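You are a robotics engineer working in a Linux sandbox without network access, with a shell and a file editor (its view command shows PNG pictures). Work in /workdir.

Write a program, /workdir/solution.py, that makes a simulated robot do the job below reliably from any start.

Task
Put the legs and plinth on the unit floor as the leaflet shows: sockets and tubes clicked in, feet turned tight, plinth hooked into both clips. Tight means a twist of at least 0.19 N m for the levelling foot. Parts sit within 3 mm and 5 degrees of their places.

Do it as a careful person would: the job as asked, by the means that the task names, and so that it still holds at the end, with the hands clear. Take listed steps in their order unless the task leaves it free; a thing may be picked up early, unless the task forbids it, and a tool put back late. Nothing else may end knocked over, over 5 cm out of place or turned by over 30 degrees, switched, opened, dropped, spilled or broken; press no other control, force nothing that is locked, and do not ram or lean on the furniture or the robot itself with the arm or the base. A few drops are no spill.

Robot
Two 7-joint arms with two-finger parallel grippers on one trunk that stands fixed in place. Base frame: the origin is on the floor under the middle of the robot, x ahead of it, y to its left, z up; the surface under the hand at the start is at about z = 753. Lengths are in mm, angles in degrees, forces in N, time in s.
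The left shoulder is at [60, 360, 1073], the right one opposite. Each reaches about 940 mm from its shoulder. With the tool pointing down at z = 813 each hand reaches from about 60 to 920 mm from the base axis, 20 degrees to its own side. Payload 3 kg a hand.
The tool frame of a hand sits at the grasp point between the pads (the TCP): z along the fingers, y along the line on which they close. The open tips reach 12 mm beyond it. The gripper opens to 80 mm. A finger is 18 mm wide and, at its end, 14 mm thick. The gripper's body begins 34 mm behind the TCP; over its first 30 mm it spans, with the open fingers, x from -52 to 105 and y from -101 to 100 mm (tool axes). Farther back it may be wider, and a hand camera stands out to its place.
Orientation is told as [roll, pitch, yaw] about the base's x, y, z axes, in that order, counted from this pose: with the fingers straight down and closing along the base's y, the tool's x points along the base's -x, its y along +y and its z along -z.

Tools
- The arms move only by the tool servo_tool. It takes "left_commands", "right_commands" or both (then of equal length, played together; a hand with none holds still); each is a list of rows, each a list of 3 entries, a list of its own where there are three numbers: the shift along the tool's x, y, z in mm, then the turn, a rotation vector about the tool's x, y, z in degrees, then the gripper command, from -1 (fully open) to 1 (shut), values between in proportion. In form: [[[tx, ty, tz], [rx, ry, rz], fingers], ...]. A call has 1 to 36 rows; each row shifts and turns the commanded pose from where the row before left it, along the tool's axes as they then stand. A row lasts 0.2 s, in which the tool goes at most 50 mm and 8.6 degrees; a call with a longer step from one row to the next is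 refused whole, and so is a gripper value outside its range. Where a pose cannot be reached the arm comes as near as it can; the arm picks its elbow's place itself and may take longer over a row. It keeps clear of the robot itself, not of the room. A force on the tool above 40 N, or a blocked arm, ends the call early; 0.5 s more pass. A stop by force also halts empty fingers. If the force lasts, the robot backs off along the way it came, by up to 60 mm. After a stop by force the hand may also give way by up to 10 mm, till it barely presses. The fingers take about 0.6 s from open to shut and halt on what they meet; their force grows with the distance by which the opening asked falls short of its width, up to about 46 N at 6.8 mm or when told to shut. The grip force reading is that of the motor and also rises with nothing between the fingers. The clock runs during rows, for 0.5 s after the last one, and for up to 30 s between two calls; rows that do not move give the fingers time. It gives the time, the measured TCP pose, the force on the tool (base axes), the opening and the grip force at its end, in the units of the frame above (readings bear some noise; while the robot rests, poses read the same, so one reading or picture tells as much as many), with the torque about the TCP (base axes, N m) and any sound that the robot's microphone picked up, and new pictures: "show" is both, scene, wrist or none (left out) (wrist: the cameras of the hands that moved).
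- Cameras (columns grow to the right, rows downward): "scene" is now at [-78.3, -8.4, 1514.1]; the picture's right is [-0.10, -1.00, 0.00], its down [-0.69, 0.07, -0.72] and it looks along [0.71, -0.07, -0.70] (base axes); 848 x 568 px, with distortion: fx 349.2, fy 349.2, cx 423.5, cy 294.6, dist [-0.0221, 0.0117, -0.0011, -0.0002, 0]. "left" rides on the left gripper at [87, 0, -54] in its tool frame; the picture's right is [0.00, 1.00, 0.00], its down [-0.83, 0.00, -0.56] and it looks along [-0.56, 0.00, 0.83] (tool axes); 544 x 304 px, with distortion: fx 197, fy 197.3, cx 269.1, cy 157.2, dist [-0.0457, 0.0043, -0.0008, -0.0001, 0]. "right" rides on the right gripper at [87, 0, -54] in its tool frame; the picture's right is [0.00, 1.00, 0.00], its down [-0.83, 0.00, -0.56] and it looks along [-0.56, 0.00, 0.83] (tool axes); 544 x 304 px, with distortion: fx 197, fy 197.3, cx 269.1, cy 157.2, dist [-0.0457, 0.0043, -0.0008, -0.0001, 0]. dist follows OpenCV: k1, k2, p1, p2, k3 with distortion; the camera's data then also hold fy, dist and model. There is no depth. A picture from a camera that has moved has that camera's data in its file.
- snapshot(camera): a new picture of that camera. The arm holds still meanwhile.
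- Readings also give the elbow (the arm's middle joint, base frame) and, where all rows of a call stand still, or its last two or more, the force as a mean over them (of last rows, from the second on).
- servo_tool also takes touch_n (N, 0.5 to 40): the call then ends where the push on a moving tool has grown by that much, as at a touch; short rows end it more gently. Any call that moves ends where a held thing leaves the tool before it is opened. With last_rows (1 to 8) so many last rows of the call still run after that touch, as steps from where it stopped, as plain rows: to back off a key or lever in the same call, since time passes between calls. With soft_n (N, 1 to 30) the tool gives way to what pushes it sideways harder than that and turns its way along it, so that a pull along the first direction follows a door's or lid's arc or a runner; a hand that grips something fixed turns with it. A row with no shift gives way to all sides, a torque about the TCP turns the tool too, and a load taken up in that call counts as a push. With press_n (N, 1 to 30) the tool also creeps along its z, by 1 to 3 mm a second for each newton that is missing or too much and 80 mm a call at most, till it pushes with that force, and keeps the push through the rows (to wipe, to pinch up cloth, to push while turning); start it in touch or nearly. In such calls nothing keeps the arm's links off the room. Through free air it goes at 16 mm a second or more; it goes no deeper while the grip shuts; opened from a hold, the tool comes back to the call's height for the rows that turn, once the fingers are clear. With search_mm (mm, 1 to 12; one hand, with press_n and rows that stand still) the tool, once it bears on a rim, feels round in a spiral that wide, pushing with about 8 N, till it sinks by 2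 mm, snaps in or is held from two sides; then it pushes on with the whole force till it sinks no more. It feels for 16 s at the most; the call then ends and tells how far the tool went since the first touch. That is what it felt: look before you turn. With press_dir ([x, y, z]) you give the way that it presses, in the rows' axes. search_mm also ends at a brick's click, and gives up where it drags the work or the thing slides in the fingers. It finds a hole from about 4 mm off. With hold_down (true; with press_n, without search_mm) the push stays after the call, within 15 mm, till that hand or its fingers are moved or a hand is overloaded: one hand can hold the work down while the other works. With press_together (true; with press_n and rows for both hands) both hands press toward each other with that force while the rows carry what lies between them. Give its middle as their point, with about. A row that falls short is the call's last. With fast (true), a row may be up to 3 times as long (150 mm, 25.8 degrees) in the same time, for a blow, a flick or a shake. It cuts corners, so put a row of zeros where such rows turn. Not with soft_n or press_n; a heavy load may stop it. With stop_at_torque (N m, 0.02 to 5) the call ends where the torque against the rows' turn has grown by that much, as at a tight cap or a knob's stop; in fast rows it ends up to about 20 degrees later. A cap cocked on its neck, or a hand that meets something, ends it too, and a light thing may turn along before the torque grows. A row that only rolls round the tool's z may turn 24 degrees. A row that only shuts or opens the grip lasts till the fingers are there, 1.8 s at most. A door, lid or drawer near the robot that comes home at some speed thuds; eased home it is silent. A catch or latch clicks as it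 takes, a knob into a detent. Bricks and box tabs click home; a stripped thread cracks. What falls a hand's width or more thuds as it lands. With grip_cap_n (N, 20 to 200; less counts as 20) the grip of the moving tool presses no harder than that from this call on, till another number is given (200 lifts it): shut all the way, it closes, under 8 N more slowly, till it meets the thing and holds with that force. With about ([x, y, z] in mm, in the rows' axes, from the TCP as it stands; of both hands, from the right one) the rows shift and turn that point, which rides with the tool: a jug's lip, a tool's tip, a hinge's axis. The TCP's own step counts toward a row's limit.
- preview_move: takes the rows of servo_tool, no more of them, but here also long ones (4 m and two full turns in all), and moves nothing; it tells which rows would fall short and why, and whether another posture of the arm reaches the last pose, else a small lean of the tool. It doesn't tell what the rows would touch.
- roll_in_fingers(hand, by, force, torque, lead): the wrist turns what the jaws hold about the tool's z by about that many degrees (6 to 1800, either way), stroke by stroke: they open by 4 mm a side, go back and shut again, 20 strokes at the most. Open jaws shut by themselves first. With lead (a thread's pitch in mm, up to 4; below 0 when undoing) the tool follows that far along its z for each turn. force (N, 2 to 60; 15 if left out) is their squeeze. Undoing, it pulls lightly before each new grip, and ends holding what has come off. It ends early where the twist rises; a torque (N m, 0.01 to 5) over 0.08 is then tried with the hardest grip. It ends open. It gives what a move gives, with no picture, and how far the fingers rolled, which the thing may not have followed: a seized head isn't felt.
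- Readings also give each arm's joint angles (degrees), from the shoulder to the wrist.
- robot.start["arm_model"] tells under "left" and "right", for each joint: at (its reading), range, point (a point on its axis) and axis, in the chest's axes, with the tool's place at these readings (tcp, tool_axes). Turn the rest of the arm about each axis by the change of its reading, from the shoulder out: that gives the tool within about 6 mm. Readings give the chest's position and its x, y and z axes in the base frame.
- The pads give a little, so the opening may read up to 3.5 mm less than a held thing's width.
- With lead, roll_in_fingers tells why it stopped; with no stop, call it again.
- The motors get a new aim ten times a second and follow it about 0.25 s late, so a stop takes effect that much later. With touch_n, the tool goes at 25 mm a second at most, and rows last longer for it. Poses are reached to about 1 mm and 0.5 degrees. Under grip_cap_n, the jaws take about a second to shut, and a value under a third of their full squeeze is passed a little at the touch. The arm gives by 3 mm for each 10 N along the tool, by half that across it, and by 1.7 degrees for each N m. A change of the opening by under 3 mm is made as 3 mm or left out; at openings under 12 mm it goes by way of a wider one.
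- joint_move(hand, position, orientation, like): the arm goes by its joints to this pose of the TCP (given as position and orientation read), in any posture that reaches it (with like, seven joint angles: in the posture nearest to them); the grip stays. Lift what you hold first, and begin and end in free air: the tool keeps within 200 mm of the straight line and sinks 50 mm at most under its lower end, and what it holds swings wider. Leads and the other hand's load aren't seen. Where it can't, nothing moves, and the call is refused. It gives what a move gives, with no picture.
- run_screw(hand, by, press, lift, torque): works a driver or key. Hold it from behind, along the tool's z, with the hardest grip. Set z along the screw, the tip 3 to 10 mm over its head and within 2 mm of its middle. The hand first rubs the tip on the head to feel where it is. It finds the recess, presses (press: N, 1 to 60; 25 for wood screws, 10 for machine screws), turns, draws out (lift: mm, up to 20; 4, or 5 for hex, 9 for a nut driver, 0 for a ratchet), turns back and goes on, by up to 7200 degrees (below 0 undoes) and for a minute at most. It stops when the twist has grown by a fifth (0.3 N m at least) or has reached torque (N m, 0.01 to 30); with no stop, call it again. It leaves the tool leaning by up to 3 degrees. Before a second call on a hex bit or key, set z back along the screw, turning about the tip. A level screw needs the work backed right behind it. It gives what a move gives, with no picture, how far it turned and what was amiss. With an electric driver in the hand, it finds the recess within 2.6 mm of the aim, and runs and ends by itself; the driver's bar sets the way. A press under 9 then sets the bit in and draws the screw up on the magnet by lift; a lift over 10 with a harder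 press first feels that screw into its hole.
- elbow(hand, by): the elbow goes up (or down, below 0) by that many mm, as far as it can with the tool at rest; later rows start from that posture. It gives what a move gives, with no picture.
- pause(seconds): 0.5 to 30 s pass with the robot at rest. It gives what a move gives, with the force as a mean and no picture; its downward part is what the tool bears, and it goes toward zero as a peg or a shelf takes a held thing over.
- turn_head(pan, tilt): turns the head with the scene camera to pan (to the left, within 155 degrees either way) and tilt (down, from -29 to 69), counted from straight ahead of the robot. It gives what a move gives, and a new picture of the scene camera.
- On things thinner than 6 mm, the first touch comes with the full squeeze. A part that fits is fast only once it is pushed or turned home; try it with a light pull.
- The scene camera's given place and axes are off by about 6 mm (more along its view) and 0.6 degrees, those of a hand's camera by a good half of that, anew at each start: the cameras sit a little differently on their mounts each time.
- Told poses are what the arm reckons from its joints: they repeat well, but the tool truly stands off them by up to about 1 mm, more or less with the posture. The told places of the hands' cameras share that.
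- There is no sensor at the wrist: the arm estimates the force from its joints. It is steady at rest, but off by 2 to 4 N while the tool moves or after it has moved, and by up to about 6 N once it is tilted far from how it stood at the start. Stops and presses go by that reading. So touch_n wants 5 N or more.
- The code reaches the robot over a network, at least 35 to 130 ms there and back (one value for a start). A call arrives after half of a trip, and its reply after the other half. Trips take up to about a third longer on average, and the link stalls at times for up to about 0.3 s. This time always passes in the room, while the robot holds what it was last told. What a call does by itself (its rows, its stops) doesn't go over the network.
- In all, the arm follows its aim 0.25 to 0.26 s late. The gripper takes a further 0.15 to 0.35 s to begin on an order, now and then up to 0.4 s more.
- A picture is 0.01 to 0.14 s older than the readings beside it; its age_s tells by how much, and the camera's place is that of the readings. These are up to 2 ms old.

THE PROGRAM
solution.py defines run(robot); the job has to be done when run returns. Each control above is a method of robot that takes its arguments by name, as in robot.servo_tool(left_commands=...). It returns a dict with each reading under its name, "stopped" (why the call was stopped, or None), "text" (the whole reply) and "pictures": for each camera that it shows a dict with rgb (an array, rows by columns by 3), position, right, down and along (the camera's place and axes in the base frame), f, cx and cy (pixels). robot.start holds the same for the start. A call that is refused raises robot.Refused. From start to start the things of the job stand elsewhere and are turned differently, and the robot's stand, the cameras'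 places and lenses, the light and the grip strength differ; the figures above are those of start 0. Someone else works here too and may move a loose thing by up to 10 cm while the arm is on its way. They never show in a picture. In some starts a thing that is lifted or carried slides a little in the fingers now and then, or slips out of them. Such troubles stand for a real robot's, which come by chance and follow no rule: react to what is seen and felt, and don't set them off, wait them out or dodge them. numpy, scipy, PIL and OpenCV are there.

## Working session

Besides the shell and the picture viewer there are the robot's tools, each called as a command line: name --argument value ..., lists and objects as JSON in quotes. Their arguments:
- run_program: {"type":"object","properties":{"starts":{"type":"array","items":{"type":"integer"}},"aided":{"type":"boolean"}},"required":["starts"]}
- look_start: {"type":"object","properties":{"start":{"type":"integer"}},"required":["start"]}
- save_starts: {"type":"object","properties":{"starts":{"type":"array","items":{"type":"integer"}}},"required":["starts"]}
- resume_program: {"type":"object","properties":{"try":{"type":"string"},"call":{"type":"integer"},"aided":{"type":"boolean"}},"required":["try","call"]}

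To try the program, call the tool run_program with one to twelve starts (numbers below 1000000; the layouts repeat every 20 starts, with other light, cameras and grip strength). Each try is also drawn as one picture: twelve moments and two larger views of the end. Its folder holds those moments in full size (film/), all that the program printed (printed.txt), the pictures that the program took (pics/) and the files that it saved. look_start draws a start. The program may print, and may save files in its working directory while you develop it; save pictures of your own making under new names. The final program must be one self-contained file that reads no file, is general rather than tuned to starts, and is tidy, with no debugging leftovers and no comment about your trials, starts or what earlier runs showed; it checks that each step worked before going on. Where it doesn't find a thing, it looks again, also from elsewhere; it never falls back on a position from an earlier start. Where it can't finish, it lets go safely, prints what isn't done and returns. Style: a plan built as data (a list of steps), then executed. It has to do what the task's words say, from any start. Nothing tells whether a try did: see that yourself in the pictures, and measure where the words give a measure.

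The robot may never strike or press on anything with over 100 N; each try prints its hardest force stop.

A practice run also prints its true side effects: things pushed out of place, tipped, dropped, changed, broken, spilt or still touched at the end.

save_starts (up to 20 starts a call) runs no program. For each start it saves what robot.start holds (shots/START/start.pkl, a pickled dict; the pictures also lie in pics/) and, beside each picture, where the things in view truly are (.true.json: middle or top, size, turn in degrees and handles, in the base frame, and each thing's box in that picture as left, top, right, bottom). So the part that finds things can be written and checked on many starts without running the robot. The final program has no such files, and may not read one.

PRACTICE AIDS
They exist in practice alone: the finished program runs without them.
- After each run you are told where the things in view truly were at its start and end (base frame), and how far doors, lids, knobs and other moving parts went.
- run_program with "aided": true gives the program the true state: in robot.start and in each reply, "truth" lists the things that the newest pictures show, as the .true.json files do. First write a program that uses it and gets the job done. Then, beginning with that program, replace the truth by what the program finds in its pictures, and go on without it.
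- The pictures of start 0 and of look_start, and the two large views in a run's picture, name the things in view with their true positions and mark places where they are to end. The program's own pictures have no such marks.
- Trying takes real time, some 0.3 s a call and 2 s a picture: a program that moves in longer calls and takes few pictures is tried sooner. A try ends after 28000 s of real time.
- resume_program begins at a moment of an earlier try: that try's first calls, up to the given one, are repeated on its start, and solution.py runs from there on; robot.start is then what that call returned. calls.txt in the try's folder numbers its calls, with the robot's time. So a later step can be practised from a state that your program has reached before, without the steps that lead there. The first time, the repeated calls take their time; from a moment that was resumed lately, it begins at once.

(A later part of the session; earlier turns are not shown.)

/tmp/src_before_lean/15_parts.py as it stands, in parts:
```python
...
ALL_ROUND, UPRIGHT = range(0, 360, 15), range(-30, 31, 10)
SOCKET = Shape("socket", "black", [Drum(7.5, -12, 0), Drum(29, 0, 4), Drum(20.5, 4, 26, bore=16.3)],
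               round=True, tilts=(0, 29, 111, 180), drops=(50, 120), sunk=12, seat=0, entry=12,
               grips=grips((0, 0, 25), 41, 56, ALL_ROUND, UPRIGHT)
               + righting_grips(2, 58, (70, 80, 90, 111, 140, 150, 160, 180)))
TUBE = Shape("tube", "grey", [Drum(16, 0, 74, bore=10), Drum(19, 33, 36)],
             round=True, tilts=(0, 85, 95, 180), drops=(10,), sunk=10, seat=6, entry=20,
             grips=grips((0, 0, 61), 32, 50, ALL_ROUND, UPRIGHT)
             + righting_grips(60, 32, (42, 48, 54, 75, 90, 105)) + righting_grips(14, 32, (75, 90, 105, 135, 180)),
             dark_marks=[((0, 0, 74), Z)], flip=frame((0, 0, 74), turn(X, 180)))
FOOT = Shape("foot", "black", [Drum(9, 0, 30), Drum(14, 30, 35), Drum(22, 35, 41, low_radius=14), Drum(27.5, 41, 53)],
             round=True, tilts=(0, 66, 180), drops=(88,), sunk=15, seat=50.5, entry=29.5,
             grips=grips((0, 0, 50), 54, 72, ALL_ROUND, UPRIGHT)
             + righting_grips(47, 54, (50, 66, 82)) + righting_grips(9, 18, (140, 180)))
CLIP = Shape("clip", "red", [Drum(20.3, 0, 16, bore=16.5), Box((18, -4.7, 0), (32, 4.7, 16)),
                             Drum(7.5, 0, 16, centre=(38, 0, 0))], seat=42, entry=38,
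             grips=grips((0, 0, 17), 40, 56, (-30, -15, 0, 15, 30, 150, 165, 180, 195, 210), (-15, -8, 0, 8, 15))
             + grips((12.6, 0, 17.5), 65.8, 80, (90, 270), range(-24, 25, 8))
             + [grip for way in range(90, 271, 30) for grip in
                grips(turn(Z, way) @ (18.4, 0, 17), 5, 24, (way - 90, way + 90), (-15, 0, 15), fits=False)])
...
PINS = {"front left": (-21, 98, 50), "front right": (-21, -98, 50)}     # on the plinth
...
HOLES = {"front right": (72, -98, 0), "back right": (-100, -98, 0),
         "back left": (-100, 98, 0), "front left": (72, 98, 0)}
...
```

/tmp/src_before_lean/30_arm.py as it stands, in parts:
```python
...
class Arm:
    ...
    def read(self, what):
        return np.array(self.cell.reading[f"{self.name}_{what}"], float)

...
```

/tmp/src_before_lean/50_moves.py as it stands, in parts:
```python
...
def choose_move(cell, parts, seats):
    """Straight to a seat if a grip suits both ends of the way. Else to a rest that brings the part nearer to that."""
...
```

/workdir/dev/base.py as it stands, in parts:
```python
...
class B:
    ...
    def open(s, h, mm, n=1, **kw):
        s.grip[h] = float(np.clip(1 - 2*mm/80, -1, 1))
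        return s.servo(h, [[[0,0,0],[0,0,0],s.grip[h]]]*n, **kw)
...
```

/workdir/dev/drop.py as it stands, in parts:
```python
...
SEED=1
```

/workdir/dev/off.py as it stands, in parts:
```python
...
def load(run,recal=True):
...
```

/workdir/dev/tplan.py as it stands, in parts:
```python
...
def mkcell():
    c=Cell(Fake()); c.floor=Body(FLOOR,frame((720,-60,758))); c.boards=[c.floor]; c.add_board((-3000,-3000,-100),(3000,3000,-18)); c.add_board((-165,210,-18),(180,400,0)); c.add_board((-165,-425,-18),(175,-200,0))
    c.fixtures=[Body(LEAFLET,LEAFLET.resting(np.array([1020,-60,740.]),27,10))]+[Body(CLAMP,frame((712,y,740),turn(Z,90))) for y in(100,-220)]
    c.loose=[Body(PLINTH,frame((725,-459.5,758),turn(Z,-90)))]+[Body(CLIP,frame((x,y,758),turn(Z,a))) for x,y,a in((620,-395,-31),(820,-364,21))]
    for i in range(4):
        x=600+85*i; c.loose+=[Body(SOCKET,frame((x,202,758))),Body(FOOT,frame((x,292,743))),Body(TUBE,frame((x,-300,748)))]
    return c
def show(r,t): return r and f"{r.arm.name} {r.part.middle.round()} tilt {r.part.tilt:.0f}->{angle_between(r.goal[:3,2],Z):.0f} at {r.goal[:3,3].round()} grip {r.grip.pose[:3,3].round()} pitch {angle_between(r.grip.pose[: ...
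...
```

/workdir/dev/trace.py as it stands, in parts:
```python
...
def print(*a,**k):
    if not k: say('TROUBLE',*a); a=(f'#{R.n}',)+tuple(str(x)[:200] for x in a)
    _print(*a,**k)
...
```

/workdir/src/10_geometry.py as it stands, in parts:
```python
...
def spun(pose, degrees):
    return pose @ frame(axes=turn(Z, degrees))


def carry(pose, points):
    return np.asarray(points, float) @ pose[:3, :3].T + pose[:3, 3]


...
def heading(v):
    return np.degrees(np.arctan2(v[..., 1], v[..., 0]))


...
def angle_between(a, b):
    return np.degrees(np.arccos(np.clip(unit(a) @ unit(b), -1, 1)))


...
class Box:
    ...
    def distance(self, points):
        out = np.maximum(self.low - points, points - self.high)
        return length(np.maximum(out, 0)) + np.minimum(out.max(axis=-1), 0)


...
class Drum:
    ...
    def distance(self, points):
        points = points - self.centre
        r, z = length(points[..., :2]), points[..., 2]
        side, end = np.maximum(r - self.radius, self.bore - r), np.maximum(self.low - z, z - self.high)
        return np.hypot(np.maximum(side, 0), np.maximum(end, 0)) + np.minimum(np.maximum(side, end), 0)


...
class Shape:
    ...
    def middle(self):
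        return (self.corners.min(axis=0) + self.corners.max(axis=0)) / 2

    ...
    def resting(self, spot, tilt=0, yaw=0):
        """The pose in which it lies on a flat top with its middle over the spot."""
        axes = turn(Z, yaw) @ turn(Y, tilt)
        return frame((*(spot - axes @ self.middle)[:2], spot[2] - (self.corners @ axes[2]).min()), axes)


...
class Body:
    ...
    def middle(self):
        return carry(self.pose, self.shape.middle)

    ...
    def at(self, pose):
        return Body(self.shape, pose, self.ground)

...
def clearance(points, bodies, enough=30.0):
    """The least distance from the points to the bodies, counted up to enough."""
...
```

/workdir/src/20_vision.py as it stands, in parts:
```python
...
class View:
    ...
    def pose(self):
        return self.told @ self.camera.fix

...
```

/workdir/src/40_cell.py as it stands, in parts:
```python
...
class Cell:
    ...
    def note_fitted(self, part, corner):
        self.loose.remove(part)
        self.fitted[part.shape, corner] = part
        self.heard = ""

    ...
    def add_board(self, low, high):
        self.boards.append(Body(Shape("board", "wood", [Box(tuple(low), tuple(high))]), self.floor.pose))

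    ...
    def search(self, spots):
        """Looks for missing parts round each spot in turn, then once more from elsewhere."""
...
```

```bash
cd /workdir && for s in 1 2 3 4 5 6; do echo "== $s"; grep -E "^(STEP|DROPPED|TROUBLE #?.*FAILED|    MOVE)" runs/026_start$s/log.txt | awk '/^STEP/{st=$0; next} {if(st!=""&&/^DROPPED/){print st; st=""}} /^DROPPED/{p=1} /FAILED/{print} /^DROPPED/{print; n=0} /MOVE/{if(p&&n<5){print substr($0,1,170); n++; if($2=="fit")p=0}}'; done | cut -c1-175 | head -190
```

```text
== 1
STEP click in the front right socket # 65
DROPPED socket row 8 of 17 at [740.6, -60.2, 838.6]
    MOVE fit 0.1s ('right', 'socket [681.7, 11.4, 776.5] tilt 0 yaw -179.0 ERR [0.7, -1.6, -0.5] ttilt 0', [0.0, 0.0, 25.0], 'pitch', 0, 'twists', [0, 1], 'spare', [79, 4
STEP click in the back left socket # 164
DROPPED socket row 3 of 10 at [657.5, 79.5, 837.9]
    MOVE fit 0.0s ('left', 'socket [715.0, 164.1, 777.8] tilt 29 yaw 83.9 ERR [1.0, -0.9, -0.2] ttilt 29', [0.0, 0.0, 25.0], 'pitch', 10, 'twists', [-92, 0], 'spare', [12
STEP click in the front left socket # 235
DROPPED socket row 3 of 9 at [802.3, 61.5, 839.5]
    MOVE fit 0.0s ('left', 'socket [830.8, 111.0, 759.8] tilt 29 yaw 90.3 ERR [0.8, -1.0, -0.2] ttilt 29', [0.0, 0.0, 25.0], 'pitch', 10, 'twists', [-100, 7], 'spare', [9
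TROUBLE FAILED click in the front left tube
STEP slip a clip onto the front right tube # 381
DROPPED clip row 0 of 13 at [652.5, -324.2, 870.3]
    MOVE fit 0.0s ('right', 'clip [626.3, -371.0, 765.5] tilt 0 yaw -36.8 ERR [-0.7, 2.0, -0.5] ttilt 0 tyaw -37.0', [0.0, 0.0, 17.0], 'pitch', 0, 'twists', [51, 11], 'sp
STEP set the front right foot into its tube # 420
DROPPED foot row 17 of 22 at [792.0, -155.5, 906.4]
    MOVE None 0.3s None
    MOVE rest [706. -59. 758.] 0 0.9s ('left', 'foot [685.6, 291.5, 769.0] tilt 0 yaw 0.2 ERR [0.6, -0.5, 0.0] ttilt 0', [0.0, 0.0, 50.0], 'pitch', 0, 'twists', [-6, -3],
    MOVE fit 0.0s ('right', 'foot [704.9, -54.6, 784.0] tilt 0 yaw -178.0 ERR [-0.1, 1.4, 0.0] ttilt 0', [0.0, 0.0, 50.0], 'pitch', 0, 'twists', [-7, 1], 'spare', [91, 48
STEP set the back right foot into its tube # 487
DROPPED foot row 11 of 21 at [664.1, -25.3, 904.1]
    MOVE fit 0.0s ('right', 'foot [690.8, 51.4, 784.0] tilt 0 yaw -179.5 ERR [0.8, -0.6, 0.0] ttilt 0', [0.0, 0.0, 50.0], 'pitch', 0, 'twists', [3, 5], 'spare', [51, 212]
TROUBLE FAILED set the front left foot into its tube
== 2
STEP click in the front right socket # 64
DROPPED socket row 4 of 17 at [687.9, 35.3, 839.4]
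    MOVE fit 0.1s ('right', 'socket [655.9, 123.0, 761.4] tilt 24 yaw -76.4 ERR [0.9, -2.0, 1.4] ttilt 29', [0.0, 0.0, 25.0], 'pitch', 20, 'twists', [-66, -82], 'spare', 
STEP click in the front right tube # 259
DROPPED tube row 5 of 11 at [770.7, -172.0, 861.9]
    MOVE None 0.3s None
    MOVE fit 0.0s ('right', 'tube [684.4, -298.3, 785.4] tilt 0 yaw -1.1 ERR [-0.6, 1.7, 0.4] ttilt 0', [0.0, 0.0, 61.0], 'pitch', 0, 'twists', [7, 1], 'spare', [177, 47]
STEP click in the back right tube # 307
DROPPED tube row 0 of 10 at [713.5, -245.5, 860.2]
    MOVE rest [706. -59. 758.] 0 0.5s ('right', 'tube [746.7, -324.9, 777.7] tilt 85 yaw -172.7 ERR [-0.3, 2.1, 0.7] ttilt 85', [-4.0, 0.0, 64.0], 'pitch', 42, 'twists', 
    MOVE fit 0.0s ('right', 'tube [705.3, -56.0, 795.4] tilt 0 yaw -169.8 ERR [-0.7, 1.0, 0.4] ttilt 0', [0.0, 0.0, 61.0], 'pitch', 0, 'twists', [0, 5], 'spare', [92, 210
STEP click in the back left tube # 370
DROPPED tube row 14 of 21 at [619.4, 39.2, 909.9]
    MOVE rest [706. -59. 758.] 0 0.5s ('right', 'tube [578.7, -71.5, 777.7] tilt 85 yaw -155.2 ERR [-0.3, 1.5, 0.7] ttilt 85', [-4.0, 0.0, 64.0], 'pitch', 48, 'twists', [
    MOVE fit 0.0s ('right', 'tube [707.4, -56.5, 795.4] tilt 0 yaw -166.4 ERR [-0.6, 1.5, 0.4] ttilt 0', [0.0, 0.0, 61.0], 'pitch', 0, 'twists', [-3, 6], 'spare', [90, 11
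TROUBLE FAILED click in the front left tube
STEP slip a clip onto the front right tube # 505
DROPPED clip row 6 of 12 at [705.9, -57.7, 822.7]
    MOVE fit 0.1s ('right', 'clip [671.3, -47.7, 766.4] tilt 0 yaw 33.2 ERR [-0.7, 1.3, 0.4] ttilt 0 tyaw 33.0', [13.0, 0.0, 18.0], 'pitch', 0, 'twists', [-96, -94], 'spa
TROUBLE FAILED set the front right foot into its tube
STEP set the back left foot into its tube # 817
DROPPED foot row 9 of 14 at [620.2, 38.8, 904.6]
    MOVE rest [719.   9. 784.] 88 0.3s ('left', 'foot [665.9, 123.4, 774.0] tilt 159 yaw -94.2 ERR [-0.1, -0.6, 0.0] ttilt 158', [-4.0, 0.0, 4.0], 'pitch', 140, 'twists',
    MOVE rest [706. -59. 811.] 180 1.7s ('left', 'foot [665.1, 116.6, 766.9] tilt 180 yaw -2.3 ERR [0.1, -1.4, 0.9] ttilt 180', [-0.0, 0.0, 3.0], 'pitch', 180, 'twists', 
    MOVE rest [681. -59. 767.] 66 0.8s ('left', 'foot [655.2, 157.8, 768.3] tilt 87 yaw -90.8 ERR [0.2, -0.2, 1.3] ttilt 90', [-6.0, 0.0, 48.0], 'pitch', 82, 'twists', [6
    MOVE rest [706. -59. 758.] 0 0.8s ('left', 'foot [696.2, -36.9, 777.6] tilt 66 yaw 30.5 ERR [-0.8, 1.1, 0.6] ttilt 66', [-5.0, 0.0, 51.0], 'pitch', 50, 'twists', [123
    MOVE fit 0.0s ('right', 'foot [704.2, -58.0, 784.9] tilt 0 yaw 175.7 ERR [-0.8, 2.0, 0.9] ttilt 0', [0.0, 0.0, 50.0], 'pitch', 0, 'twists', [-1, 6], 'spare', [93, 119
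STEP take the hands clear # 959
DROPPED foot row 3 of 25 at [771.5, 289.8, 1021.7]
== 3
STEP click in the front right socket # 68
DROPPED socket row 1 of 17 at [651.2, 105.3, 840.1]
    MOVE fit 0.0s ('right', 'socket [600.3, 202.9, 765.5] tilt 0 yaw 0.5 ERR [0.3, 0.9, 0.5] ttilt 0', [0.0, 0.0, 25.0], 'pitch', 10, 'twists', [1, 1], 'spare', [54, 75])
STEP click in the back left socket # 145
DROPPED socket row 4 of 10 at [639.0, 58.7, 839.7]
    MOVE fit 0.0s ('left', 'socket [702.7, 141.3, 770.8] tilt 9 yaw 81.0 ERR [-0.3, 1.3, 2.8] ttilt 7', [0.0, 0.0, 25.0], 'pitch', 0, 'twists', [54, 0], 'spare', [130, 15
STEP click in the front left socket # 187
DROPPED socket row 1 of 9 at [819.0, 109.1, 840.7]
    MOVE None 0.4s None
    MOVE None 0.3s None
    MOVE None 0.3s None
    MOVE None 0.3s None
    MOVE None 0.3s None
TROUBLE FAILED click in the front left socket
STEP click in the back right tube # 241
DROPPED tube row 0 of 8 at [651.4, -229.3, 863.4]
    MOVE rest [705. -59. 758.] 0 0.5s ('right', 'tube [689.5, -320.2, 780.1] tilt 61 yaw -73.9 ERR [-2.5, -0.2, 3.1] ttilt 68', [-4.0, 0.0, 64.0], 'pitch', 42, 'twists', 
    MOVE fit 0.0s ('right', 'tube [706.5, -59.2, 795.5] tilt 0 yaw -175.0 ERR [-1.5, -1.2, 0.5] ttilt 0', [0.0, 0.0, 61.0], 'pitch', 0, 'twists', [5, 5], 'spare', [93, 21
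TROUBLE FAILED click in the front left tube
STEP slip a clip onto the front left tube # 350
DROPPED clip row 9 of 16 at [691.9, -63.9, 843.4]
    MOVE fit 0.0s ('left', 'clip [718.7, -154.1, 766.5] tilt 0 yaw -4.6 ERR [-1.3, -0.1, 0.5] ttilt 0 tyaw -5.0', [0.0, 0.0, 17.0], 'pitch', 15, 'twists', [-4, -16], 'spa
STEP slip a clip onto the front right tube # 387
DROPPED clip row 2 of 9 at [769.5, -118.0, 871.5]
    MOVE fit 0.0s ('right', 'clip [744.6, -73.8, 766.5] tilt 0 yaw -8.7 ERR [-1.4, -0.8, 0.5] ttilt 0 tyaw -10.0', [0.0, 0.0, 17.0], 'pitch', 0, 'twists', [17, -20], 'spa
TROUBLE FAILED set the front right foot into its tube
STEP set the back right foot into its tube # 696
DROPPED foot row 3 of 21 at [605.2, 187.7, 905.4]
    MOVE fit 0.0s ('left', 'foot [603.0, 246.5, 785.0] tilt 0 yaw 166.0 ERR [0.0, 0.5, 1.0] ttilt 0', [0.0, 0.0, 50.0], 'pitch', 0, 'twists', [2, 2], 'spare', [249, 46])
STEP set the back left foot into its tube # 740
DROPPED foot row 4 of 14 at [651.6, 165.8, 904.0]
    MOVE fit 0.0s ('left', 'foot [656.8, 219.3, 785.0] tilt 0 yaw 178.6 ERR [-0.2, 0.3, 1.0] ttilt 0', [0.0, 0.0, 50.0], 'pitch', 0, 'twists', [3, 0], 'spare', [191, 162]
STEP take the hands clear # 788
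DROPPED foot row 3 of 25 at [769.2, 292.4, 1022.8]
== 4
STEP click in the front right tube # 150
DROPPED tube row 2 of 11 at [706.0, -219.6, 860.7]
    MOVE fit 0.0s ('right', 'tube [641.9, -272.7, 794.9] tilt 0 yaw -173.8 ERR [-1.1, 0.3, -0.1] ttilt 0', [0.0, 0.0, 61.0], 'pitch', 0, 'twists', [2, 1], 'spare', [217, 
STEP click in the back right tube # 197
DROPPED tube row 3 of 8 at [618.6, -158.1, 860.7]
    MOVE fit 0.0s ('right', 'tube [645.1, -227.6, 776.9] tilt 0 yaw 174.1 ERR [-0.9, 1.4, -0.1] ttilt 0', [0.0, 0.0, 61.0], 'pitch', 0, 'twists', [4, 5], 'spare', [204, 2
STEP click in the back left tube # 241
DROPPED tube row 7 of 16 at [662.4, -57.7, 860.2]
    MOVE rest [737. -41. 774.] 85 0.9s ('right', 'tube [658.3, -169.5, 777.2] tilt 85 yaw -133.5 ERR [-2.7, 0.5, 0.2] ttilt 85', [-6.0, 0.0, 14.0], 'pitch', 90, 'twists',
    MOVE rest [705. -59. 758.] 0 0.4s ('left', 'tube [703.9, -60.2, 777.2] tilt 85 yaw -148.8 ERR [-2.1, 0.8, 0.2] ttilt 85', [-4.0, 0.0, 64.0], 'pitch', 48, 'twists', [9
    MOVE fit 0.0s ('right', 'tube [703.0, -58.5, 794.9] tilt 0 yaw 177.9 ERR [-2.0, 0.5, -0.1] ttilt 0', [0.0, 0.0, 61.0], 'pitch', 0, 'twists', [-3, 6], 'spare', [96, 11
STEP click in the front left tube # 323
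DROPPED tube row 6 of 19 at [819.4, -117.1, 911.3]
    MOVE fit 0.0s ('right', 'tube [830.9, -175.2, 794.9] tilt 0 yaw -172.8 ERR [-2.1, 0.8, -0.1] ttilt 0', [0.0, 0.0, 61.0], 'pitch', 10, 'twists', [7, -1], 'spare', [46,
STEP set the back right foot into its tube # 444
DROPPED foot row 2 of 21 at [674.4, 211.6, 904.0]
    MOVE rest [705. -59. 758.] 0 0.6s ('left', 'foot [826.3, 188.5, 777.1] tilt 66 yaw 84.9 ERR [0.3, 0.5, 0.1] ttilt 66', [-5.0, 0.0, 51.0], 'pitch', 50, 'twists', [90, 
    MOVE fit 0.0s ('right', 'foot [704.3, -59.3, 784.4] tilt 0 yaw -178.9 ERR [-1.7, 0.7, 0.4] ttilt 0', [0.0, 0.0, 50.0], 'pitch', 0, 'twists', [9, 5], 'spare', [94, 213
STEP set the back left foot into its tube # 510
DROPPED foot row 0 of 15 at [757.1, 269.2, 904.7]
    MOVE fit 0.0s ('left', 'foot [770.9, 292.6, 769.4] tilt 0 yaw 1.6 ERR [0.9, 0.6, 0.4] ttilt 0', [0.0, 0.0, 50.0], 'pitch', 0, 'twists', [-7, 0], 'spare', [89, 163])
STEP set the front left foot into its tube # 556
DROPPED foot row 3 of 14 at [828.6, 191.0, 904.8]
    MOVE rest [705. -59. 811.] 180 6.5s ('left', 'foot [845.7, 457.2, 766.4] tilt 180 yaw 1.8 ERR [0.7, -0.8, 0.4] ttilt 180', [-0.0, 0.0, 3.0], 'pitch', 180, 'twists', [
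    MOVE rest [705. -59. 811.] 180 7.0s ('right', 'foot [703.1, -59.0, 784.4] tilt 180 yaw -2.6', [-0.0, 0.0, 3.0], 'pitch', 180, 'twists', [13, 10], 'spare', [95, 93])
    MOVE rest [705. -59. 811.] 180 6.6s ('right', 'foot [704.2, -57.5, 784.4] tilt 180 yaw -3.7 ERR [-1.8, 1.5, 0.4] ttilt 180', [-0.0, 0.0, 3.0], 'pitch', 180, 'twists',
    MOVE rest [705. -59. 811.] 180 6.8s ('right', 'foot [704.2, -58.0, 784.4] tilt 180 yaw -2.7 ERR [-1.8, 1.0, 0.4] ttilt 180', [-0.0, 0.0, 3.0], 'pitch', 180, 'twists',
    MOVE None 1.7s None
TROUBLE FAILED set the front left foot into its tube
== 5
STEP click in the back left socket # 111
DROPPED socket row 0 of 11 at [721.9, 147.0, 839.4]
    MOVE fit 0.0s ('left', 'socket [771.0, 202.1, 765.3] tilt 0 yaw 0.3 ERR [1.0, 0.1, 0.3] ttilt 0', [0.0, 0.0, 25.0], 'pitch', 0, 'twists', [2, 0], 'spare', [74, 156])
STEP click in the front left socket # 157
DROPPED socket row 0 of 9 at [829.1, 132.8, 841.7]
    MOVE fit 0.0s ('left', 'socket [855.8, 201.7, 765.3] tilt 0 yaw 1.5 ERR [0.8, -0.3, 0.3] ttilt 0', [0.0, 0.0, 25.0], 'pitch', 10, 'twists', [2, 7], 'spare', [23, 35])
STEP click in the front right tube # 202
DROPPED tube row 3 of 11 at [727.5, -205.8, 861.1]
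    MOVE fit 0.0s ('right', 'tube [672.0, -216.8, 776.1] tilt 48 yaw 81.3 ERR [-1.0, -0.8, 1.1] ttilt 50', [0.0, 0.0, 61.0], 'pitch', 20, 'twists', [-59, 0], 'spare', [11
STEP click in the back right tube # 251
DROPPED tube row 2 of 8 at [630.9, -182.2, 860.9]
    MOVE fit 0.0s ('right', 'tube [662.6, -217.8, 776.7] tilt 49 yaw 91.4 ERR [-1.4, -1.8, 1.7] ttilt 50', [0.0, 0.0, 61.0], 'pitch', 20, 'twists', [-67, 6], 'spare', [14
STEP click in the back left tube # 296
DROPPED tube row 6 of 16 at [672.3, -83.9, 863.0]
    MOVE None 0.3s None
    MOVE fit 0.0s ('right', 'tube [853.1, -300.9, 785.3] tilt 0 yaw -4.0 ERR [-1.9, -0.9, 0.3] ttilt 0', [0.0, 0.0, 61.0], 'pitch', 10, 'twists', [-7, 6], 'spare', [42, 1
TROUBLE FAILED click in the front left tube
STEP slip a clip onto the front right tube # 376
DROPPED clip row 3 of 8 at [692.5, -57.1, 812.7]
    MOVE fit 0.0s ('right', 'clip [703.3, -58.4, 766.3] tilt 0 yaw -3.9 ERR [-0.7, -0.4, 0.3] ttilt 0 tyaw -4.0', [0.0, 0.0, 17.0], 'pitch', 0, 'twists', [14, -20], 'spar
STEP set the back right foot into its tube # 435
DROPPED foot row 7 of 21 at [655.1, 80.3, 904.3]
    MOVE fit 0.0s ('right', 'foot [649.5, 146.3, 767.4] tilt 42 yaw 149.2 ERR [0.5, 0.3, 2.4] ttilt 41', [0.0, 0.0, 50.0], 'pitch', 20, 'twists', [82, 4], 'spare', [47, 1
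STEP set the back left foot into its tube # 484
DROPPED foot row 7 of 15 at [659.5, 107.8, 905.4]
    MOVE None 0.2s None
    MOVE fit 0.0s ('left', 'foot [854.9, 292.6, 769.8] tilt 0 yaw -6.9 ERR [-0.1, 0.6, 0.8] ttilt 0', [0.0, 0.0, 50.0], 'pitch', 10, 'twists', [2, 0], 'spare', [38, 196])
TROUBLE FAILED set the front left foot into its tube
== 6
STEP click in the back left socket # 153
DROPPED socket row 5 of 11 at [637.4, 54.4, 839.6]
    MOVE rest [701. -59. 781.] 50 0.9s ('left', 'socket [606.6, 125.7, 766.9] tilt 111 yaw -101.8 ERR [-1.4, 1.7, 0.9] ttilt 111', [-6.0, 0.0, 3.0], 'pitch', 80, 'twists'
    MOVE fit 0.0s ('right', 'socket [696.5, -56.4, 777.9] tilt 0 yaw 179.1 ERR [0.5, -1.4, 0.9] ttilt 0', [0.0, 0.0, 25.0], 'pitch', 0, 'twists', [-4, 5], 'spare', [98, 1
STEP click in the front left socket # 217
DROPPED socket row 3 of 9 at [800.2, 60.0, 840.6]
    MOVE fit 0.0s ('left', 'socket [817.4, 134.7, 761.2] tilt 29 yaw -79.5 ERR [-1.6, 0.7, 1.2] ttilt 29', [0.0, 0.0, 25.0], 'pitch', 30, 'twists', [63, -13], 'spare', [9
STEP click in the front right tube # 265
DROPPED tube row 0 of 11 at [664.2, -254.1, 861.3]
    MOVE fit 0.0s ('right', 'tube [580.2, -303.2, 776.9] tilt 66 yaw -175.5 ERR [1.2, -1.2, -0.1] ttilt 68', [0.0, 0.0, 61.0], 'pitch', 30, 'twists', [3, 81], 'spare', [3
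STEP click in the back left tube # 330
DROPPED tube row 6 of 16 at [673.6, -84.8, 862.2]
    MOVE rest [706. -61. 759.] 0 0.5s ('right', 'tube [687.5, -66.3, 778.2] tilt 85 yaw 100.3 ERR [0.5, -1.3, 1.2] ttilt 85', [-4.0, 0.0, 64.0], 'pitch', 42, 'twists', [-
    MOVE fit 0.0s ('right', 'tube [707.1, -62.1, 795.9] tilt 0 yaw -171.8 ERR [0.1, -1.1, 0.9] ttilt 0', [0.0, 0.0, 61.0], 'pitch', 0, 'twists', [1, 5], 'spare', [93, 120
STEP slip a clip onto the front left tube # 409
DROPPED clip row 3 of 15 at [698.6, -222.4, 823.2]
    MOVE fit 0.0s ('right', 'clip [692.6, -308.7, 766.9] tilt 0 yaw 11.4 ERR [0.6, -1.7, 0.9] ttilt 0 tyaw 12.0', [0.0, 0.0, 17.0], 'pitch', 15, 'twists', [-8, 9], 'spare
STEP slip a clip onto the front right tube # 455
DROPPED clip row 2 of 13 at [789.6, -307.1, 873.0]
    MOVE fit 0.1s ('right', 'clip [787.1, -380.8, 766.9] tilt 0 yaw -0.8 ERR [1.1, -1.8, 0.9] ttilt 0 tyaw -1.0', [13.0, 0.0, 18.0], 'pitch', 0, 'twists', [89, 85], 'spar
STEP set the front right foot into its tube # 499
DROPPED foot row 13 of 22 at [748.0, -59.4, 904.8]
    MOVE None 0.2s None
    MOVE rest [706. -61. 759.] 0 1.0s ('left', 'foot [683.7, 291.7, 770.4] tilt 0 yaw 1.2 ERR [-1.3, -0.3, 1.4] ttilt 0', [0.0, 0.0, 50.0], 'pitch', 0, 'twists', [-7, -3]
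    MOVE fit 0.0s ('right', 'foot [706.3, -63.5, 785.4] tilt 0 yaw 176.4 ERR [0.3, -1.5, 1.4] ttilt 0', [0.0, 0.0, 50.0], 'pitch', 0, 'twists', [-2, 0], 'spare', [94, 48]
STEP set the back left foot into its tube # 582
DROPPED foot row 9 of 17 at [673.8, 95.2, 905.3]
    MOVE rest [706. -61. 812.] 180 6.5s ('left', 'foot [767.5, 121.1, 767.4] tilt 180 yaw 3.0 ERR [-1.5, 0.1, 1.4] ttilt 180', [-0.0, -0.0, 3.0], 'pitch', 180, 'twists', 
    MOVE rest [706. -61. 812.] 180 7.1s ('right', 'foot [707.0, -60.9, 785.4] tilt 180 yaw -2.3', [-0.0, 0.0, 3.0], 'pitch', 180, 'twists', [12, 10], 'spare', [92, 93])
    MOVE rest [706. -61. 812.] 180 6.9s ('right', 'foot [802.2, -58.0, 785.4] tilt 180 yaw -5.5 ERR [0.2, -1.0, 1.4] ttilt 180', [-0.0, 0.0, 3.0], 'pitch', 180, 'twists',
    MOVE rest [706. -61. 812.] 180 7.2s ('right', 'foot [707.7, -63.0, 785.4] tilt 180 yaw -1.3 ERR [0.7, -1.0, 1.4] ttilt 180', [-0.0, 0.0, 3.0], 'pitch', 180, 'twists',
    MOVE rest [706. -61. 812.] 180 7.4s ('right', 'foot [705.9, -62.9, 785.4] tilt 180 yaw -4.3', [-0.0, 0.0, 3.0], 'pitch', 180, 'twists', [14, 10], 'spare', [94, 93])
TROUBLE FAILED set the back left foot into its tube
TROUBLE FAILED set the front left foot into its tube
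```

```bash
cd /workdir && for r in runs/01[5-9]_* runs/02[0-5]_*; do if [ -f $r/printed.txt ]; then n=$(grep -c "slipped out" $r/printed.txt); l=$(grep -c "Done:" $r/printed.txt); echo "$(basename $r) done=$l slips=$n $(grep "slipped out" $r/printed.txt | sed 's/.*Trying to //; s/: the .*//' | tr '\n' ';')"; fi; done | awk '{print}' | grep -v "done=1 slips=0" ; echo total; ls -d runs/01[5-9]_* runs/02[0-5]_* | wc -l
```

```text
015_start0 done=0 slips=0 
015_start1 done=1 slips=1 click in the front right tube;
016_start1 done=0 slips=0 
017_start0 done=1 slips=1 click in the back right socket;
017_start1 done=1 slips=3 click in the back left socket;click in the back left socket;click in the back right tube;
017_start2 done=0 slips=0 
017_start3 done=1 slips=2 click in the front right socket;click in the front right tube;
017_start5 done=0 slips=0 
017_start6 done=0 slips=1 click in the front right socket;
017_start7 done=0 slips=1 slip a clip onto the front right tube;
018_start6 done=0 slips=0 
019_start6 done=0 slips=0 
020_start10 done=0 slips=0 
020_start11 done=1 slips=1 click in the back left tube;
020_start2 done=0 slips=2 hook the plinth into both clips;hook the plinth into both clips;
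020_start5 done=0 slips=0 
020_start6 done=1 slips=1 click in the back left socket;
020_start7 done=0 slips=0 
020_start8 done=0 slips=0 
020_start9 done=0 slips=2 click in the back left socket;click in the back left tube;
021_start15 done=1 slips=1 hook the plinth into both clips;
021_start2 done=0 slips=2 click in the front right socket;click in the back left socket;
022_start20 done=0 slips=0 
022_start23 done=0 slips=0 
022_start24 done=0 slips=0 
022_start26 done=0 slips=0 
022_start27 done=0 slips=0 
022_start30 done=0 slips=0 
023_start40 done=1 slips=1 click in the front right tube;
023_start42 done=1 slips=2 click in the back right tube;click in the front left tube;
023_start47 done=1 slips=1 slip a clip onto the front left tube;
024_start702 done=0 slips=1 click in the front right socket;
025_start702 done=1 slips=1 click in the back right tube;
total
60
```

View /workdir/start0/pics/000_scene.png

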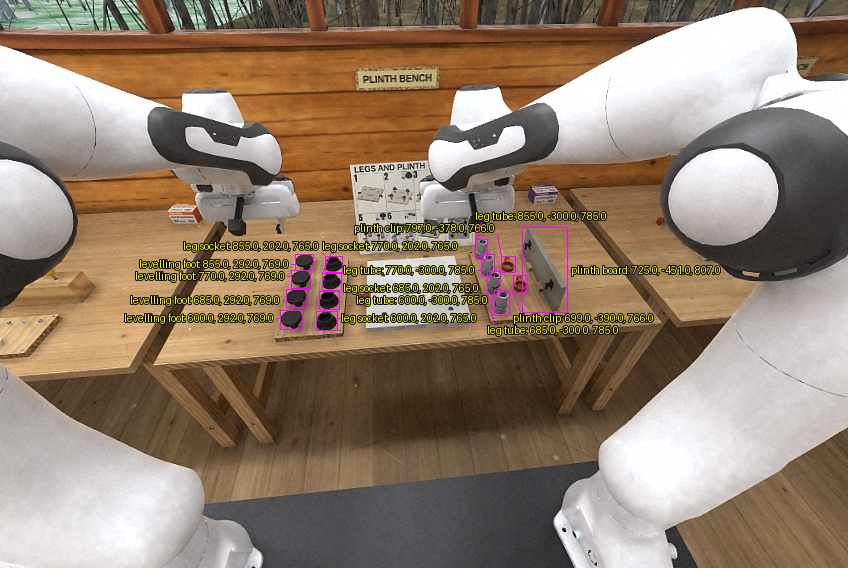

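```bash
cd /workdir && for s in 1 2 3 5; do echo "== $s"; grep -n -A12 -E "TROUBLE Trying to click in the .*(tube|socket) slipped" runs/026_start$s/log.txt >/dev/null; awk '/^DROPPED (tube|socket)/{d=$0; buf=""} /^        (tube|socket)/{last=$0} /MOVE None/{if(d!=""){print d; print last; d=""}} /MOVE (fit|rest)/{d=""}' runs/026_start$s/log.txt; done; python3 - <<'EOF'
import pickle,glob
for s,sub in((1,'tube'),(2,'tube'),(3,'tube'),(3,'socket'),(5,'tube')):
    fs=sorted(glob.glob(f'/workdir/runs/026_start{s}/v*.pkl'))
    seen={}
    for f in fs[::-1][:60]:
        for t in pickle.load(open(f,'rb'))['truth'] or []:
            if sub in t['name'] and t['tilt']>10: seen[tuple(t['centre'])]=t
    print(s,list(seen.values())[:1])
EOF
```

```text
== 1
== 2
DROPPED tube row 5 of 11 at [770.7, -172.0, 861.9]
        tube [641.6, -229.0, 759.7] tilt 85 yaw -171.4 ERR [0.6, 2.0, 0.7] ttilt 85 q 0.70 g 740
== 3
DROPPED socket row 1 of 9 at [819.0, 109.1, 840.7]
        socket [910.0, 115.3, 760.8] tilt 29 yaw 34.8 ERR [1.0, 1.3, 0.8] ttilt 29 q 0.77 g 740
== 5
DROPPED tube row 6 of 16 at [672.3, -83.9, 863.0]
        tube [744.9, -101.7, 777.6] tilt 85 yaw 48.9 ERR [-1.1, -0.7, 0.6] ttilt 85 q 0.56 g 758
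1 [{'name': 'leg tube', 'centre': [595.0, -231.0, 759.0], 'size': [38.0, 38.0, 74.0], 'yaw': 110.0, 'tilt': 85, 'foot_top_z': [732.0, 786.0]}]
2 [{'name': 'leg tube', 'centre': [641.0, -231.0, 759.0], 'size': [38.0, 38.0, 74.0], 'yaw': -89.0, 'tilt': 85, 'foot_top_z': [729.0, 789.0]}]
3 [{'name': 'leg tube', 'centre': [763.0, -239.0, 759.0], 'size': [38.0, 38.0, 74.0], 'yaw': -96.0, 'tilt': 85, 'foot_top_z': [732.0, 786.0]}]
3 [{'name': 'leg socket', 'centre': [915.0, 118.0, 760.0], 'size': [58.0, 58.0, 38.0], 'yaw': -125.0, 'tilt': 29, 'foot_top_z': [725.0, 794.0]}]
5 [{'name': 'leg tube', 'centre': [746.0, -101.0, 777.0], 'size': [38.0, 38.0, 74.0], 'yaw': -45.0, 'tilt': 85, 'foot_top_z': [747.0, 807.0]}]
```

```bash
cd /workdir && python3 - <<'EOF'
from PIL import Image
import glob
ims=[]
for s in (1,2,3,5):
    f=sorted(glob.glob(f'runs/026_start{s}/film/*'))
    print(f[-3:])
    ims.append(Image.open(f[-1]))
print([i.size for i in ims])
EOF
ls shots/0/pics; python3 -c "
import json;d=json.load(open('/workdir/shots/0/pics/000_scene.true.json'));print(json.dumps(d)[:1500])"
```

```text
['runs/026_start1/film/09_725s.png', 'runs/026_start1/film/10_947s.png', 'runs/026_start1/film/11_1005s.png']
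['runs/026_start2/film/09_962s.png', 'runs/026_start2/film/10_1130s.png', 'runs/026_start2/film/11_1281s.png']
['runs/026_start3/film/09_640s.png', 'runs/026_start3/film/10_879s.png', 'runs/026_start3/film/11_933s.png']
['runs/026_start5/film/09_587s.png', 'runs/026_start5/film/10_816s.png', 'runs/026_start5/film/11_933s.png']
[(640, 400), (640, 400), (640, 400), (640, 400)]
000_left.json
000_left.png
000_left.true.json
000_right.json
000_right.png
000_right.true.json
000_scene.json
000_scene.png
000_scene.true.json
{"time_s": 0.0, "things": [{"name": "plinth clip", "centre": [699.0, -390.0, 766.0], "size": [41.0, 66.0, 16.0], "yaw": -103.0, "tilt": 0, "foot_top_z": [758.0, 774.0], "box": [513, 275, 527, 292]}, {"name": "plinth clip", "centre": [797.0, -378.0, 766.0], "size": [41.0, 66.0, 16.0], "yaw": -102.0, "tilt": 0, "foot_top_z": [758.0, 774.0], "box": [501, 256, 515, 272]}, {"name": "plinth board", "centre": [725.0, -451.0, 807.0], "size": [298.0, 33.0, 98.0], "yaw": -180.0, "tilt": 0, "foot_top_z": [758.0, 856.0], "box": [522, 227, 567, 312]}, {"name": "leg socket", "centre": [600.0, 202.0, 765.0], "size": [58.0, 58.0, 38.0], "yaw": -90.0, "tilt": 0, "foot_top_z": [746.0, 784.0], "box": [316, 311, 337, 330]}, {"name": "leg tube", "centre": [600.0, -300.0, 785.0], "size": [38.0, 38.0, 74.0], "yaw": -90.0, "tilt": 0, "foot_top_z": [748.0, 822.0], "box": [494, 290, 509, 315]}, {"name": "levelling foot", "centre": [600.0, 292.0, 769.0], "size": [55.0, 55.0, 53.0], "yaw": -90.0, "tilt": 0, "foot_top_z": [743.0, 796.0], "box": [280, 310, 302, 329]}, {"name": "leg socket", "centre": [685.0, 202.0, 765.0], "size": [58.0, 58.0, 38.0], "yaw": -90.0, "tilt": 0, "foot_top_z": [746.0, 784.0], "box": [319, 291, 339, 309]}, {"name": "leg tube", "centre": [685.0, -300.0, 785.0],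 "size": [38.0, 38.0, 74.0], "yaw": -90.0, "tilt": 0, "foot_top_z": [748.0, 822.0], "box": [487, 271, 500, 294]}, {"name": "levelling foot", "centre": [685.0, 292.0, 769.0], "size": [55.0, 55.0, 53.0], "yaw": -90.0, "tilt"
```

```bash
cd /workdir && for s in 2 3; do grep -n -B14 "MOVE None" runs/026_start$s/log.txt | grep -E "picture|FIND|tube \[|socket \[" | head -8; done; python3 - <<'EOF'
import pickle,glob,re,numpy as np,cv2
ims=[]
for s,key in((2,'tube'),(3,'socket'),(5,'tube'),(1,'tube')):
    L=open(f'/workdir/runs/026_start{s}/log.txt').read().split('\n')
    i=[k for k,l in enumerate(L) if 'MOVE None' in l][0]
    n=[re.search(r'#(\d+) picture (\w+)',l) for l in L[:i] if 'picture' in l][-1]
    d=pickle.load(open(f'/workdir/runs/026_start{s}/v{int(n[1]):04d}_{n[2]}.pkl','rb')); ims.append(d['pic']['rgb'])
cv2.imwrite('/workdir/pics/gap.png',np.vstack([np.hstack(ims[:2]),np.hstack(ims[2:])])[...,::-1])
EOF
```

```text
325-  #276 picture right
327-  #279 picture right
329-  #282 picture right
330-    FIND ['tube'] 1 12.7s
331-        tube [640.9, -229.0, 759.7] tilt 85 yaw -171.2 ERR [-0.1, 2.0, 0.7] ttilt 85 q 0.73 g 740
333-  #285 picture right
335-  #288 picture right
336-    FIND ['tube'] 1 1.1s
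254-  #201 picture left
256-  #204 picture left
258-  #207 picture left
259-    FIND ['socket'] 1 2.1s
260-        socket [909.2, 115.9, 760.8] tilt 29 yaw 35.3 ERR [0.2, 1.9, 0.8] ttilt 29 q 0.81 g 740
262-  #210 picture left
264-  #213 picture left
265-    FIND ['socket'] 1 2.0s
```

View /workdir/pics/gap.png

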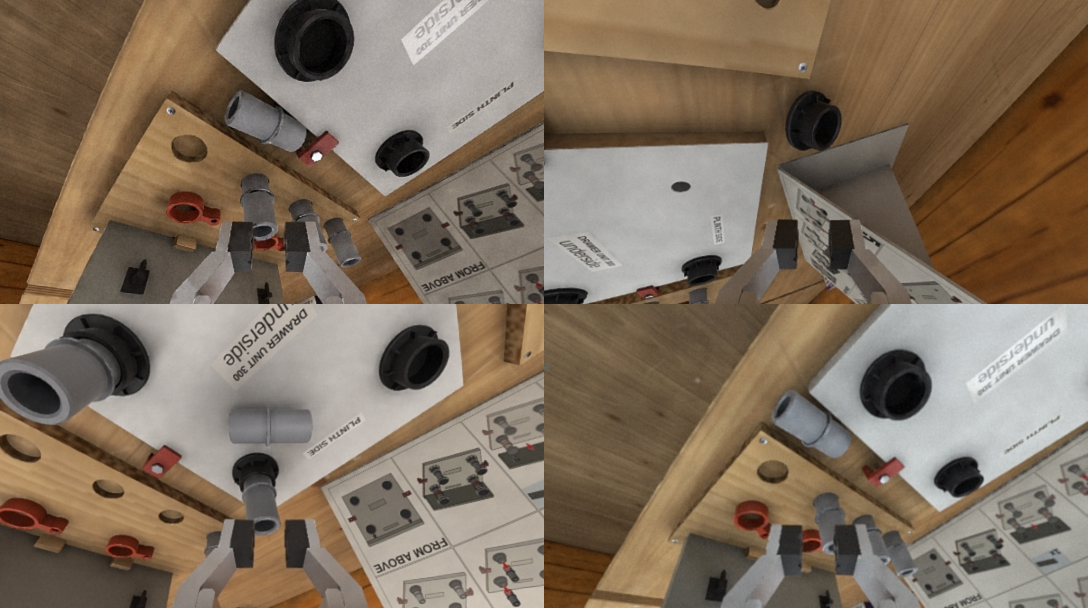

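```bash
cd /workdir/dev && cat > trec2.py <<'EOF'
"""Monte Carlo: can the planner get a dropped part to its seat?  trec2.py SEED N shape [v]"""
from tplan import *
import sys,collections
rng=np.random.default_rng(int(sys.argv[1])); shape={'socket':SOCKET,'tube':TUBE,'foot':FOOT}[sys.argv[3]]; V=len(sys.argv)>4
FALL={('socket',50):29,('socket',120):111,('tube',10):0,('foot',88):66}
def do2(c,shape,corner,part):
    seat=c.seat(shape,corner); out=''
    for k in range(7):
        t=time.time(); r=choose_move(c,[part],[spun(seat,a) for a in ALL_ROUND])
        if V: print('   ',show(r,time.time()-t))
        if not r: return out+' X'
        if r.fits: return out+' fit'
        tl=round(angle_between(r.goal[:3,2],Z)); out+=f' {tl}[{r.grip.width:.0f}]'
        part.pose=shape.resting(np.r_[part.at(r.goal).middle[:2],758],FALL.get((shape.name,tl),tl),180 if tl==180 else heading(r.goal[:3,2])+rng.normal()*8)
    return out+' L'
res=collections.Counter()
for i in range(int(sys.argv[2])):
    c=mkcell(); c.boards[2:]=[]; c.add_board((-169,213,-18),(184,400,0)); c.add_board((-165,-425,-18),(175,-201,0)); k=rng.integers(4); H=list(HOLES)
    for s in [SOCKET,TUBE,CLIP,FOOT]:
        for corner in (PINS if s is CLIP else H[:k] if s is shape else H):
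            p=[p for p in c.loose if p.shape is s][0]; p.pose=c.seat(s,corner); c.note_fitted(p,corner)
        if s is shape: break
    part=[p for p in c.loose if p.shape is shape][0]; a=part.middle.copy(); b=c.seat(shape,H[k])[:3,3]
    tilt=rng.choice([t for t in shape.tilts if t],p={'socket':[.6,.25,.15],'tube':[.47,.47,.06],'foot':[.75,.25]}[shape.name]); gap=rng.random()<.4
    for _ in range(3000):
        spot=a+(b-a)*rng.random()+rng.normal(size=3)*45; spot[2]=740 if gap else 758; part.pose=shape.resting(spot,tilt,180 if tilt==180 else rng.random()*360)
        pts=carry(part.pose,shape.surface)
        on=min(bd.distance(np.r_[spot[:2],750]) for bd in c.boards if bd is not c.boards[1])<-5
        if clearance(pts,[t for t in c.things if t is not part])>1 and (clearance(pts,[bd for bd in c.boards if bd is not c.boards[1]])>0 and 540<spot[0]<900 if gap else on): break
    t=time.time(); o=do2(c,shape,H[k],part); res[('gap' if gap else 'top',o.endswith('fit'))]+=1
    if V or not o.endswith('fit'): print(i,shape.name,k,spot.round(),tilt,round(heading(part.pose[:3,2])),'->',o,f'{time.time()-t:.0f}s',flush=True)
print(shape.name,dict(res))
EOF
export OMP_NUM_THREADS=1; (python3 trec2.py 1 60 tube > /tmp/a.txt &  python3 trec2.py 1 60 socket > /tmp/b.txt; wait); cat /tmp/a.txt /tmp/b.txt
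```

```text
1 tube 2 [ 544. -115.  740.] 85 85 ->  X 0s
7 tube 3 [ 847. -235.  740.] 85 3 ->  X 0s
8 tube 1 [ 734. -290.  758.] 95 69 ->  X 0s
10 tube 0 [ 673. -354.  758.] 85 -179 ->  X 0s
11 tube 3 [848. -36. 758.] 85 -70 ->  X 0s
13 tube 2 [ 877. -228.  740.] 85 -170 ->  X 0s
18 tube 3 [ 859. -121.  758.] 95 102 ->  X 0s
20 tube 3 [899. -66. 740.] 85 97 ->  X 0s
21 tube 2 [ 731. -129.  758.] 95 62 ->  X 0s
22 tube 3 [789. -37. 758.] 85 -50 ->  85[32] 85[32] 85[32] 85[32] 85[32] 85[32] 85[32] L 16s
25 tube 0 [ 631. -236.  740.] 95 170 ->  X 0s
26 tube 3 [ 869. -231.  740.] 95 -160 ->  X 0s
27 tube 2 [ 797. -237.  740.] 85 -170 ->  X 0s
28 tube 2 [645. 111. 740.] 95 5 ->  X 0s
30 tube 3 [ 841. -200.  758.] 85 0 ->  85[32] 85[32] 85[32] 85[32] 85[32] 85[32] 10[32] L 18s
32 tube 0 [ 595. -236.  740.] 85 -167 ->  X 0s
33 tube 2 [ 792. -241.  740.] 85 -7 ->  X 0s
39 tube 3 [ 892. -185.  740.] 85 -101 ->  X 0s
41 tube 1 [ 647. -233.  740.] 95 4 ->  X 0s
43 tube 3 [ 900. -228.  740.] 95 -157 ->  X 0s
44 tube 3 [737.  22. 758.] 85 63 ->  X 0s
46 tube 1 [ 774. -238.  740.] 95 177 ->  X 0s
52 tube 2 [598. 112. 740.] 95 174 ->  X 0s
53 tube 2 [ 661. -229.  740.] 85 4 ->  X 0s
59 tube 0 [ 646. -230.  740.] 95 -1 ->  X 0s
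tube {('gap', True): 3, ('gap', False): 17, ('top', True): 32, ('top', False): 8}
0 socket 1 [659. 114. 740.] 180 180 ->  X 1s
6 socket 2 [724. 244. 758.] 29 140 ->  X 0s
9 socket 3 [866. 119. 740.] 29 -17 ->  X 0s
10 socket 0 [ 792. -200.  758.] 111 34 ->  X 0s
15 socket 1 [656. 118. 740.] 111 106 ->  X 0s
23 socket 3 [885. 200. 758.] 111 -58 ->  X 0s
33 socket 2 [668. 137. 740.] 29 -100 ->  X 0s
38 socket 2 [754. 129. 740.] 111 84 ->  X 0s
56 socket 2 [850. 112. 740.] 29 72 ->  X 0s
socket {('gap', False): 6, ('top', True): 33, ('gap', True): 18, ('top', False): 3}
```

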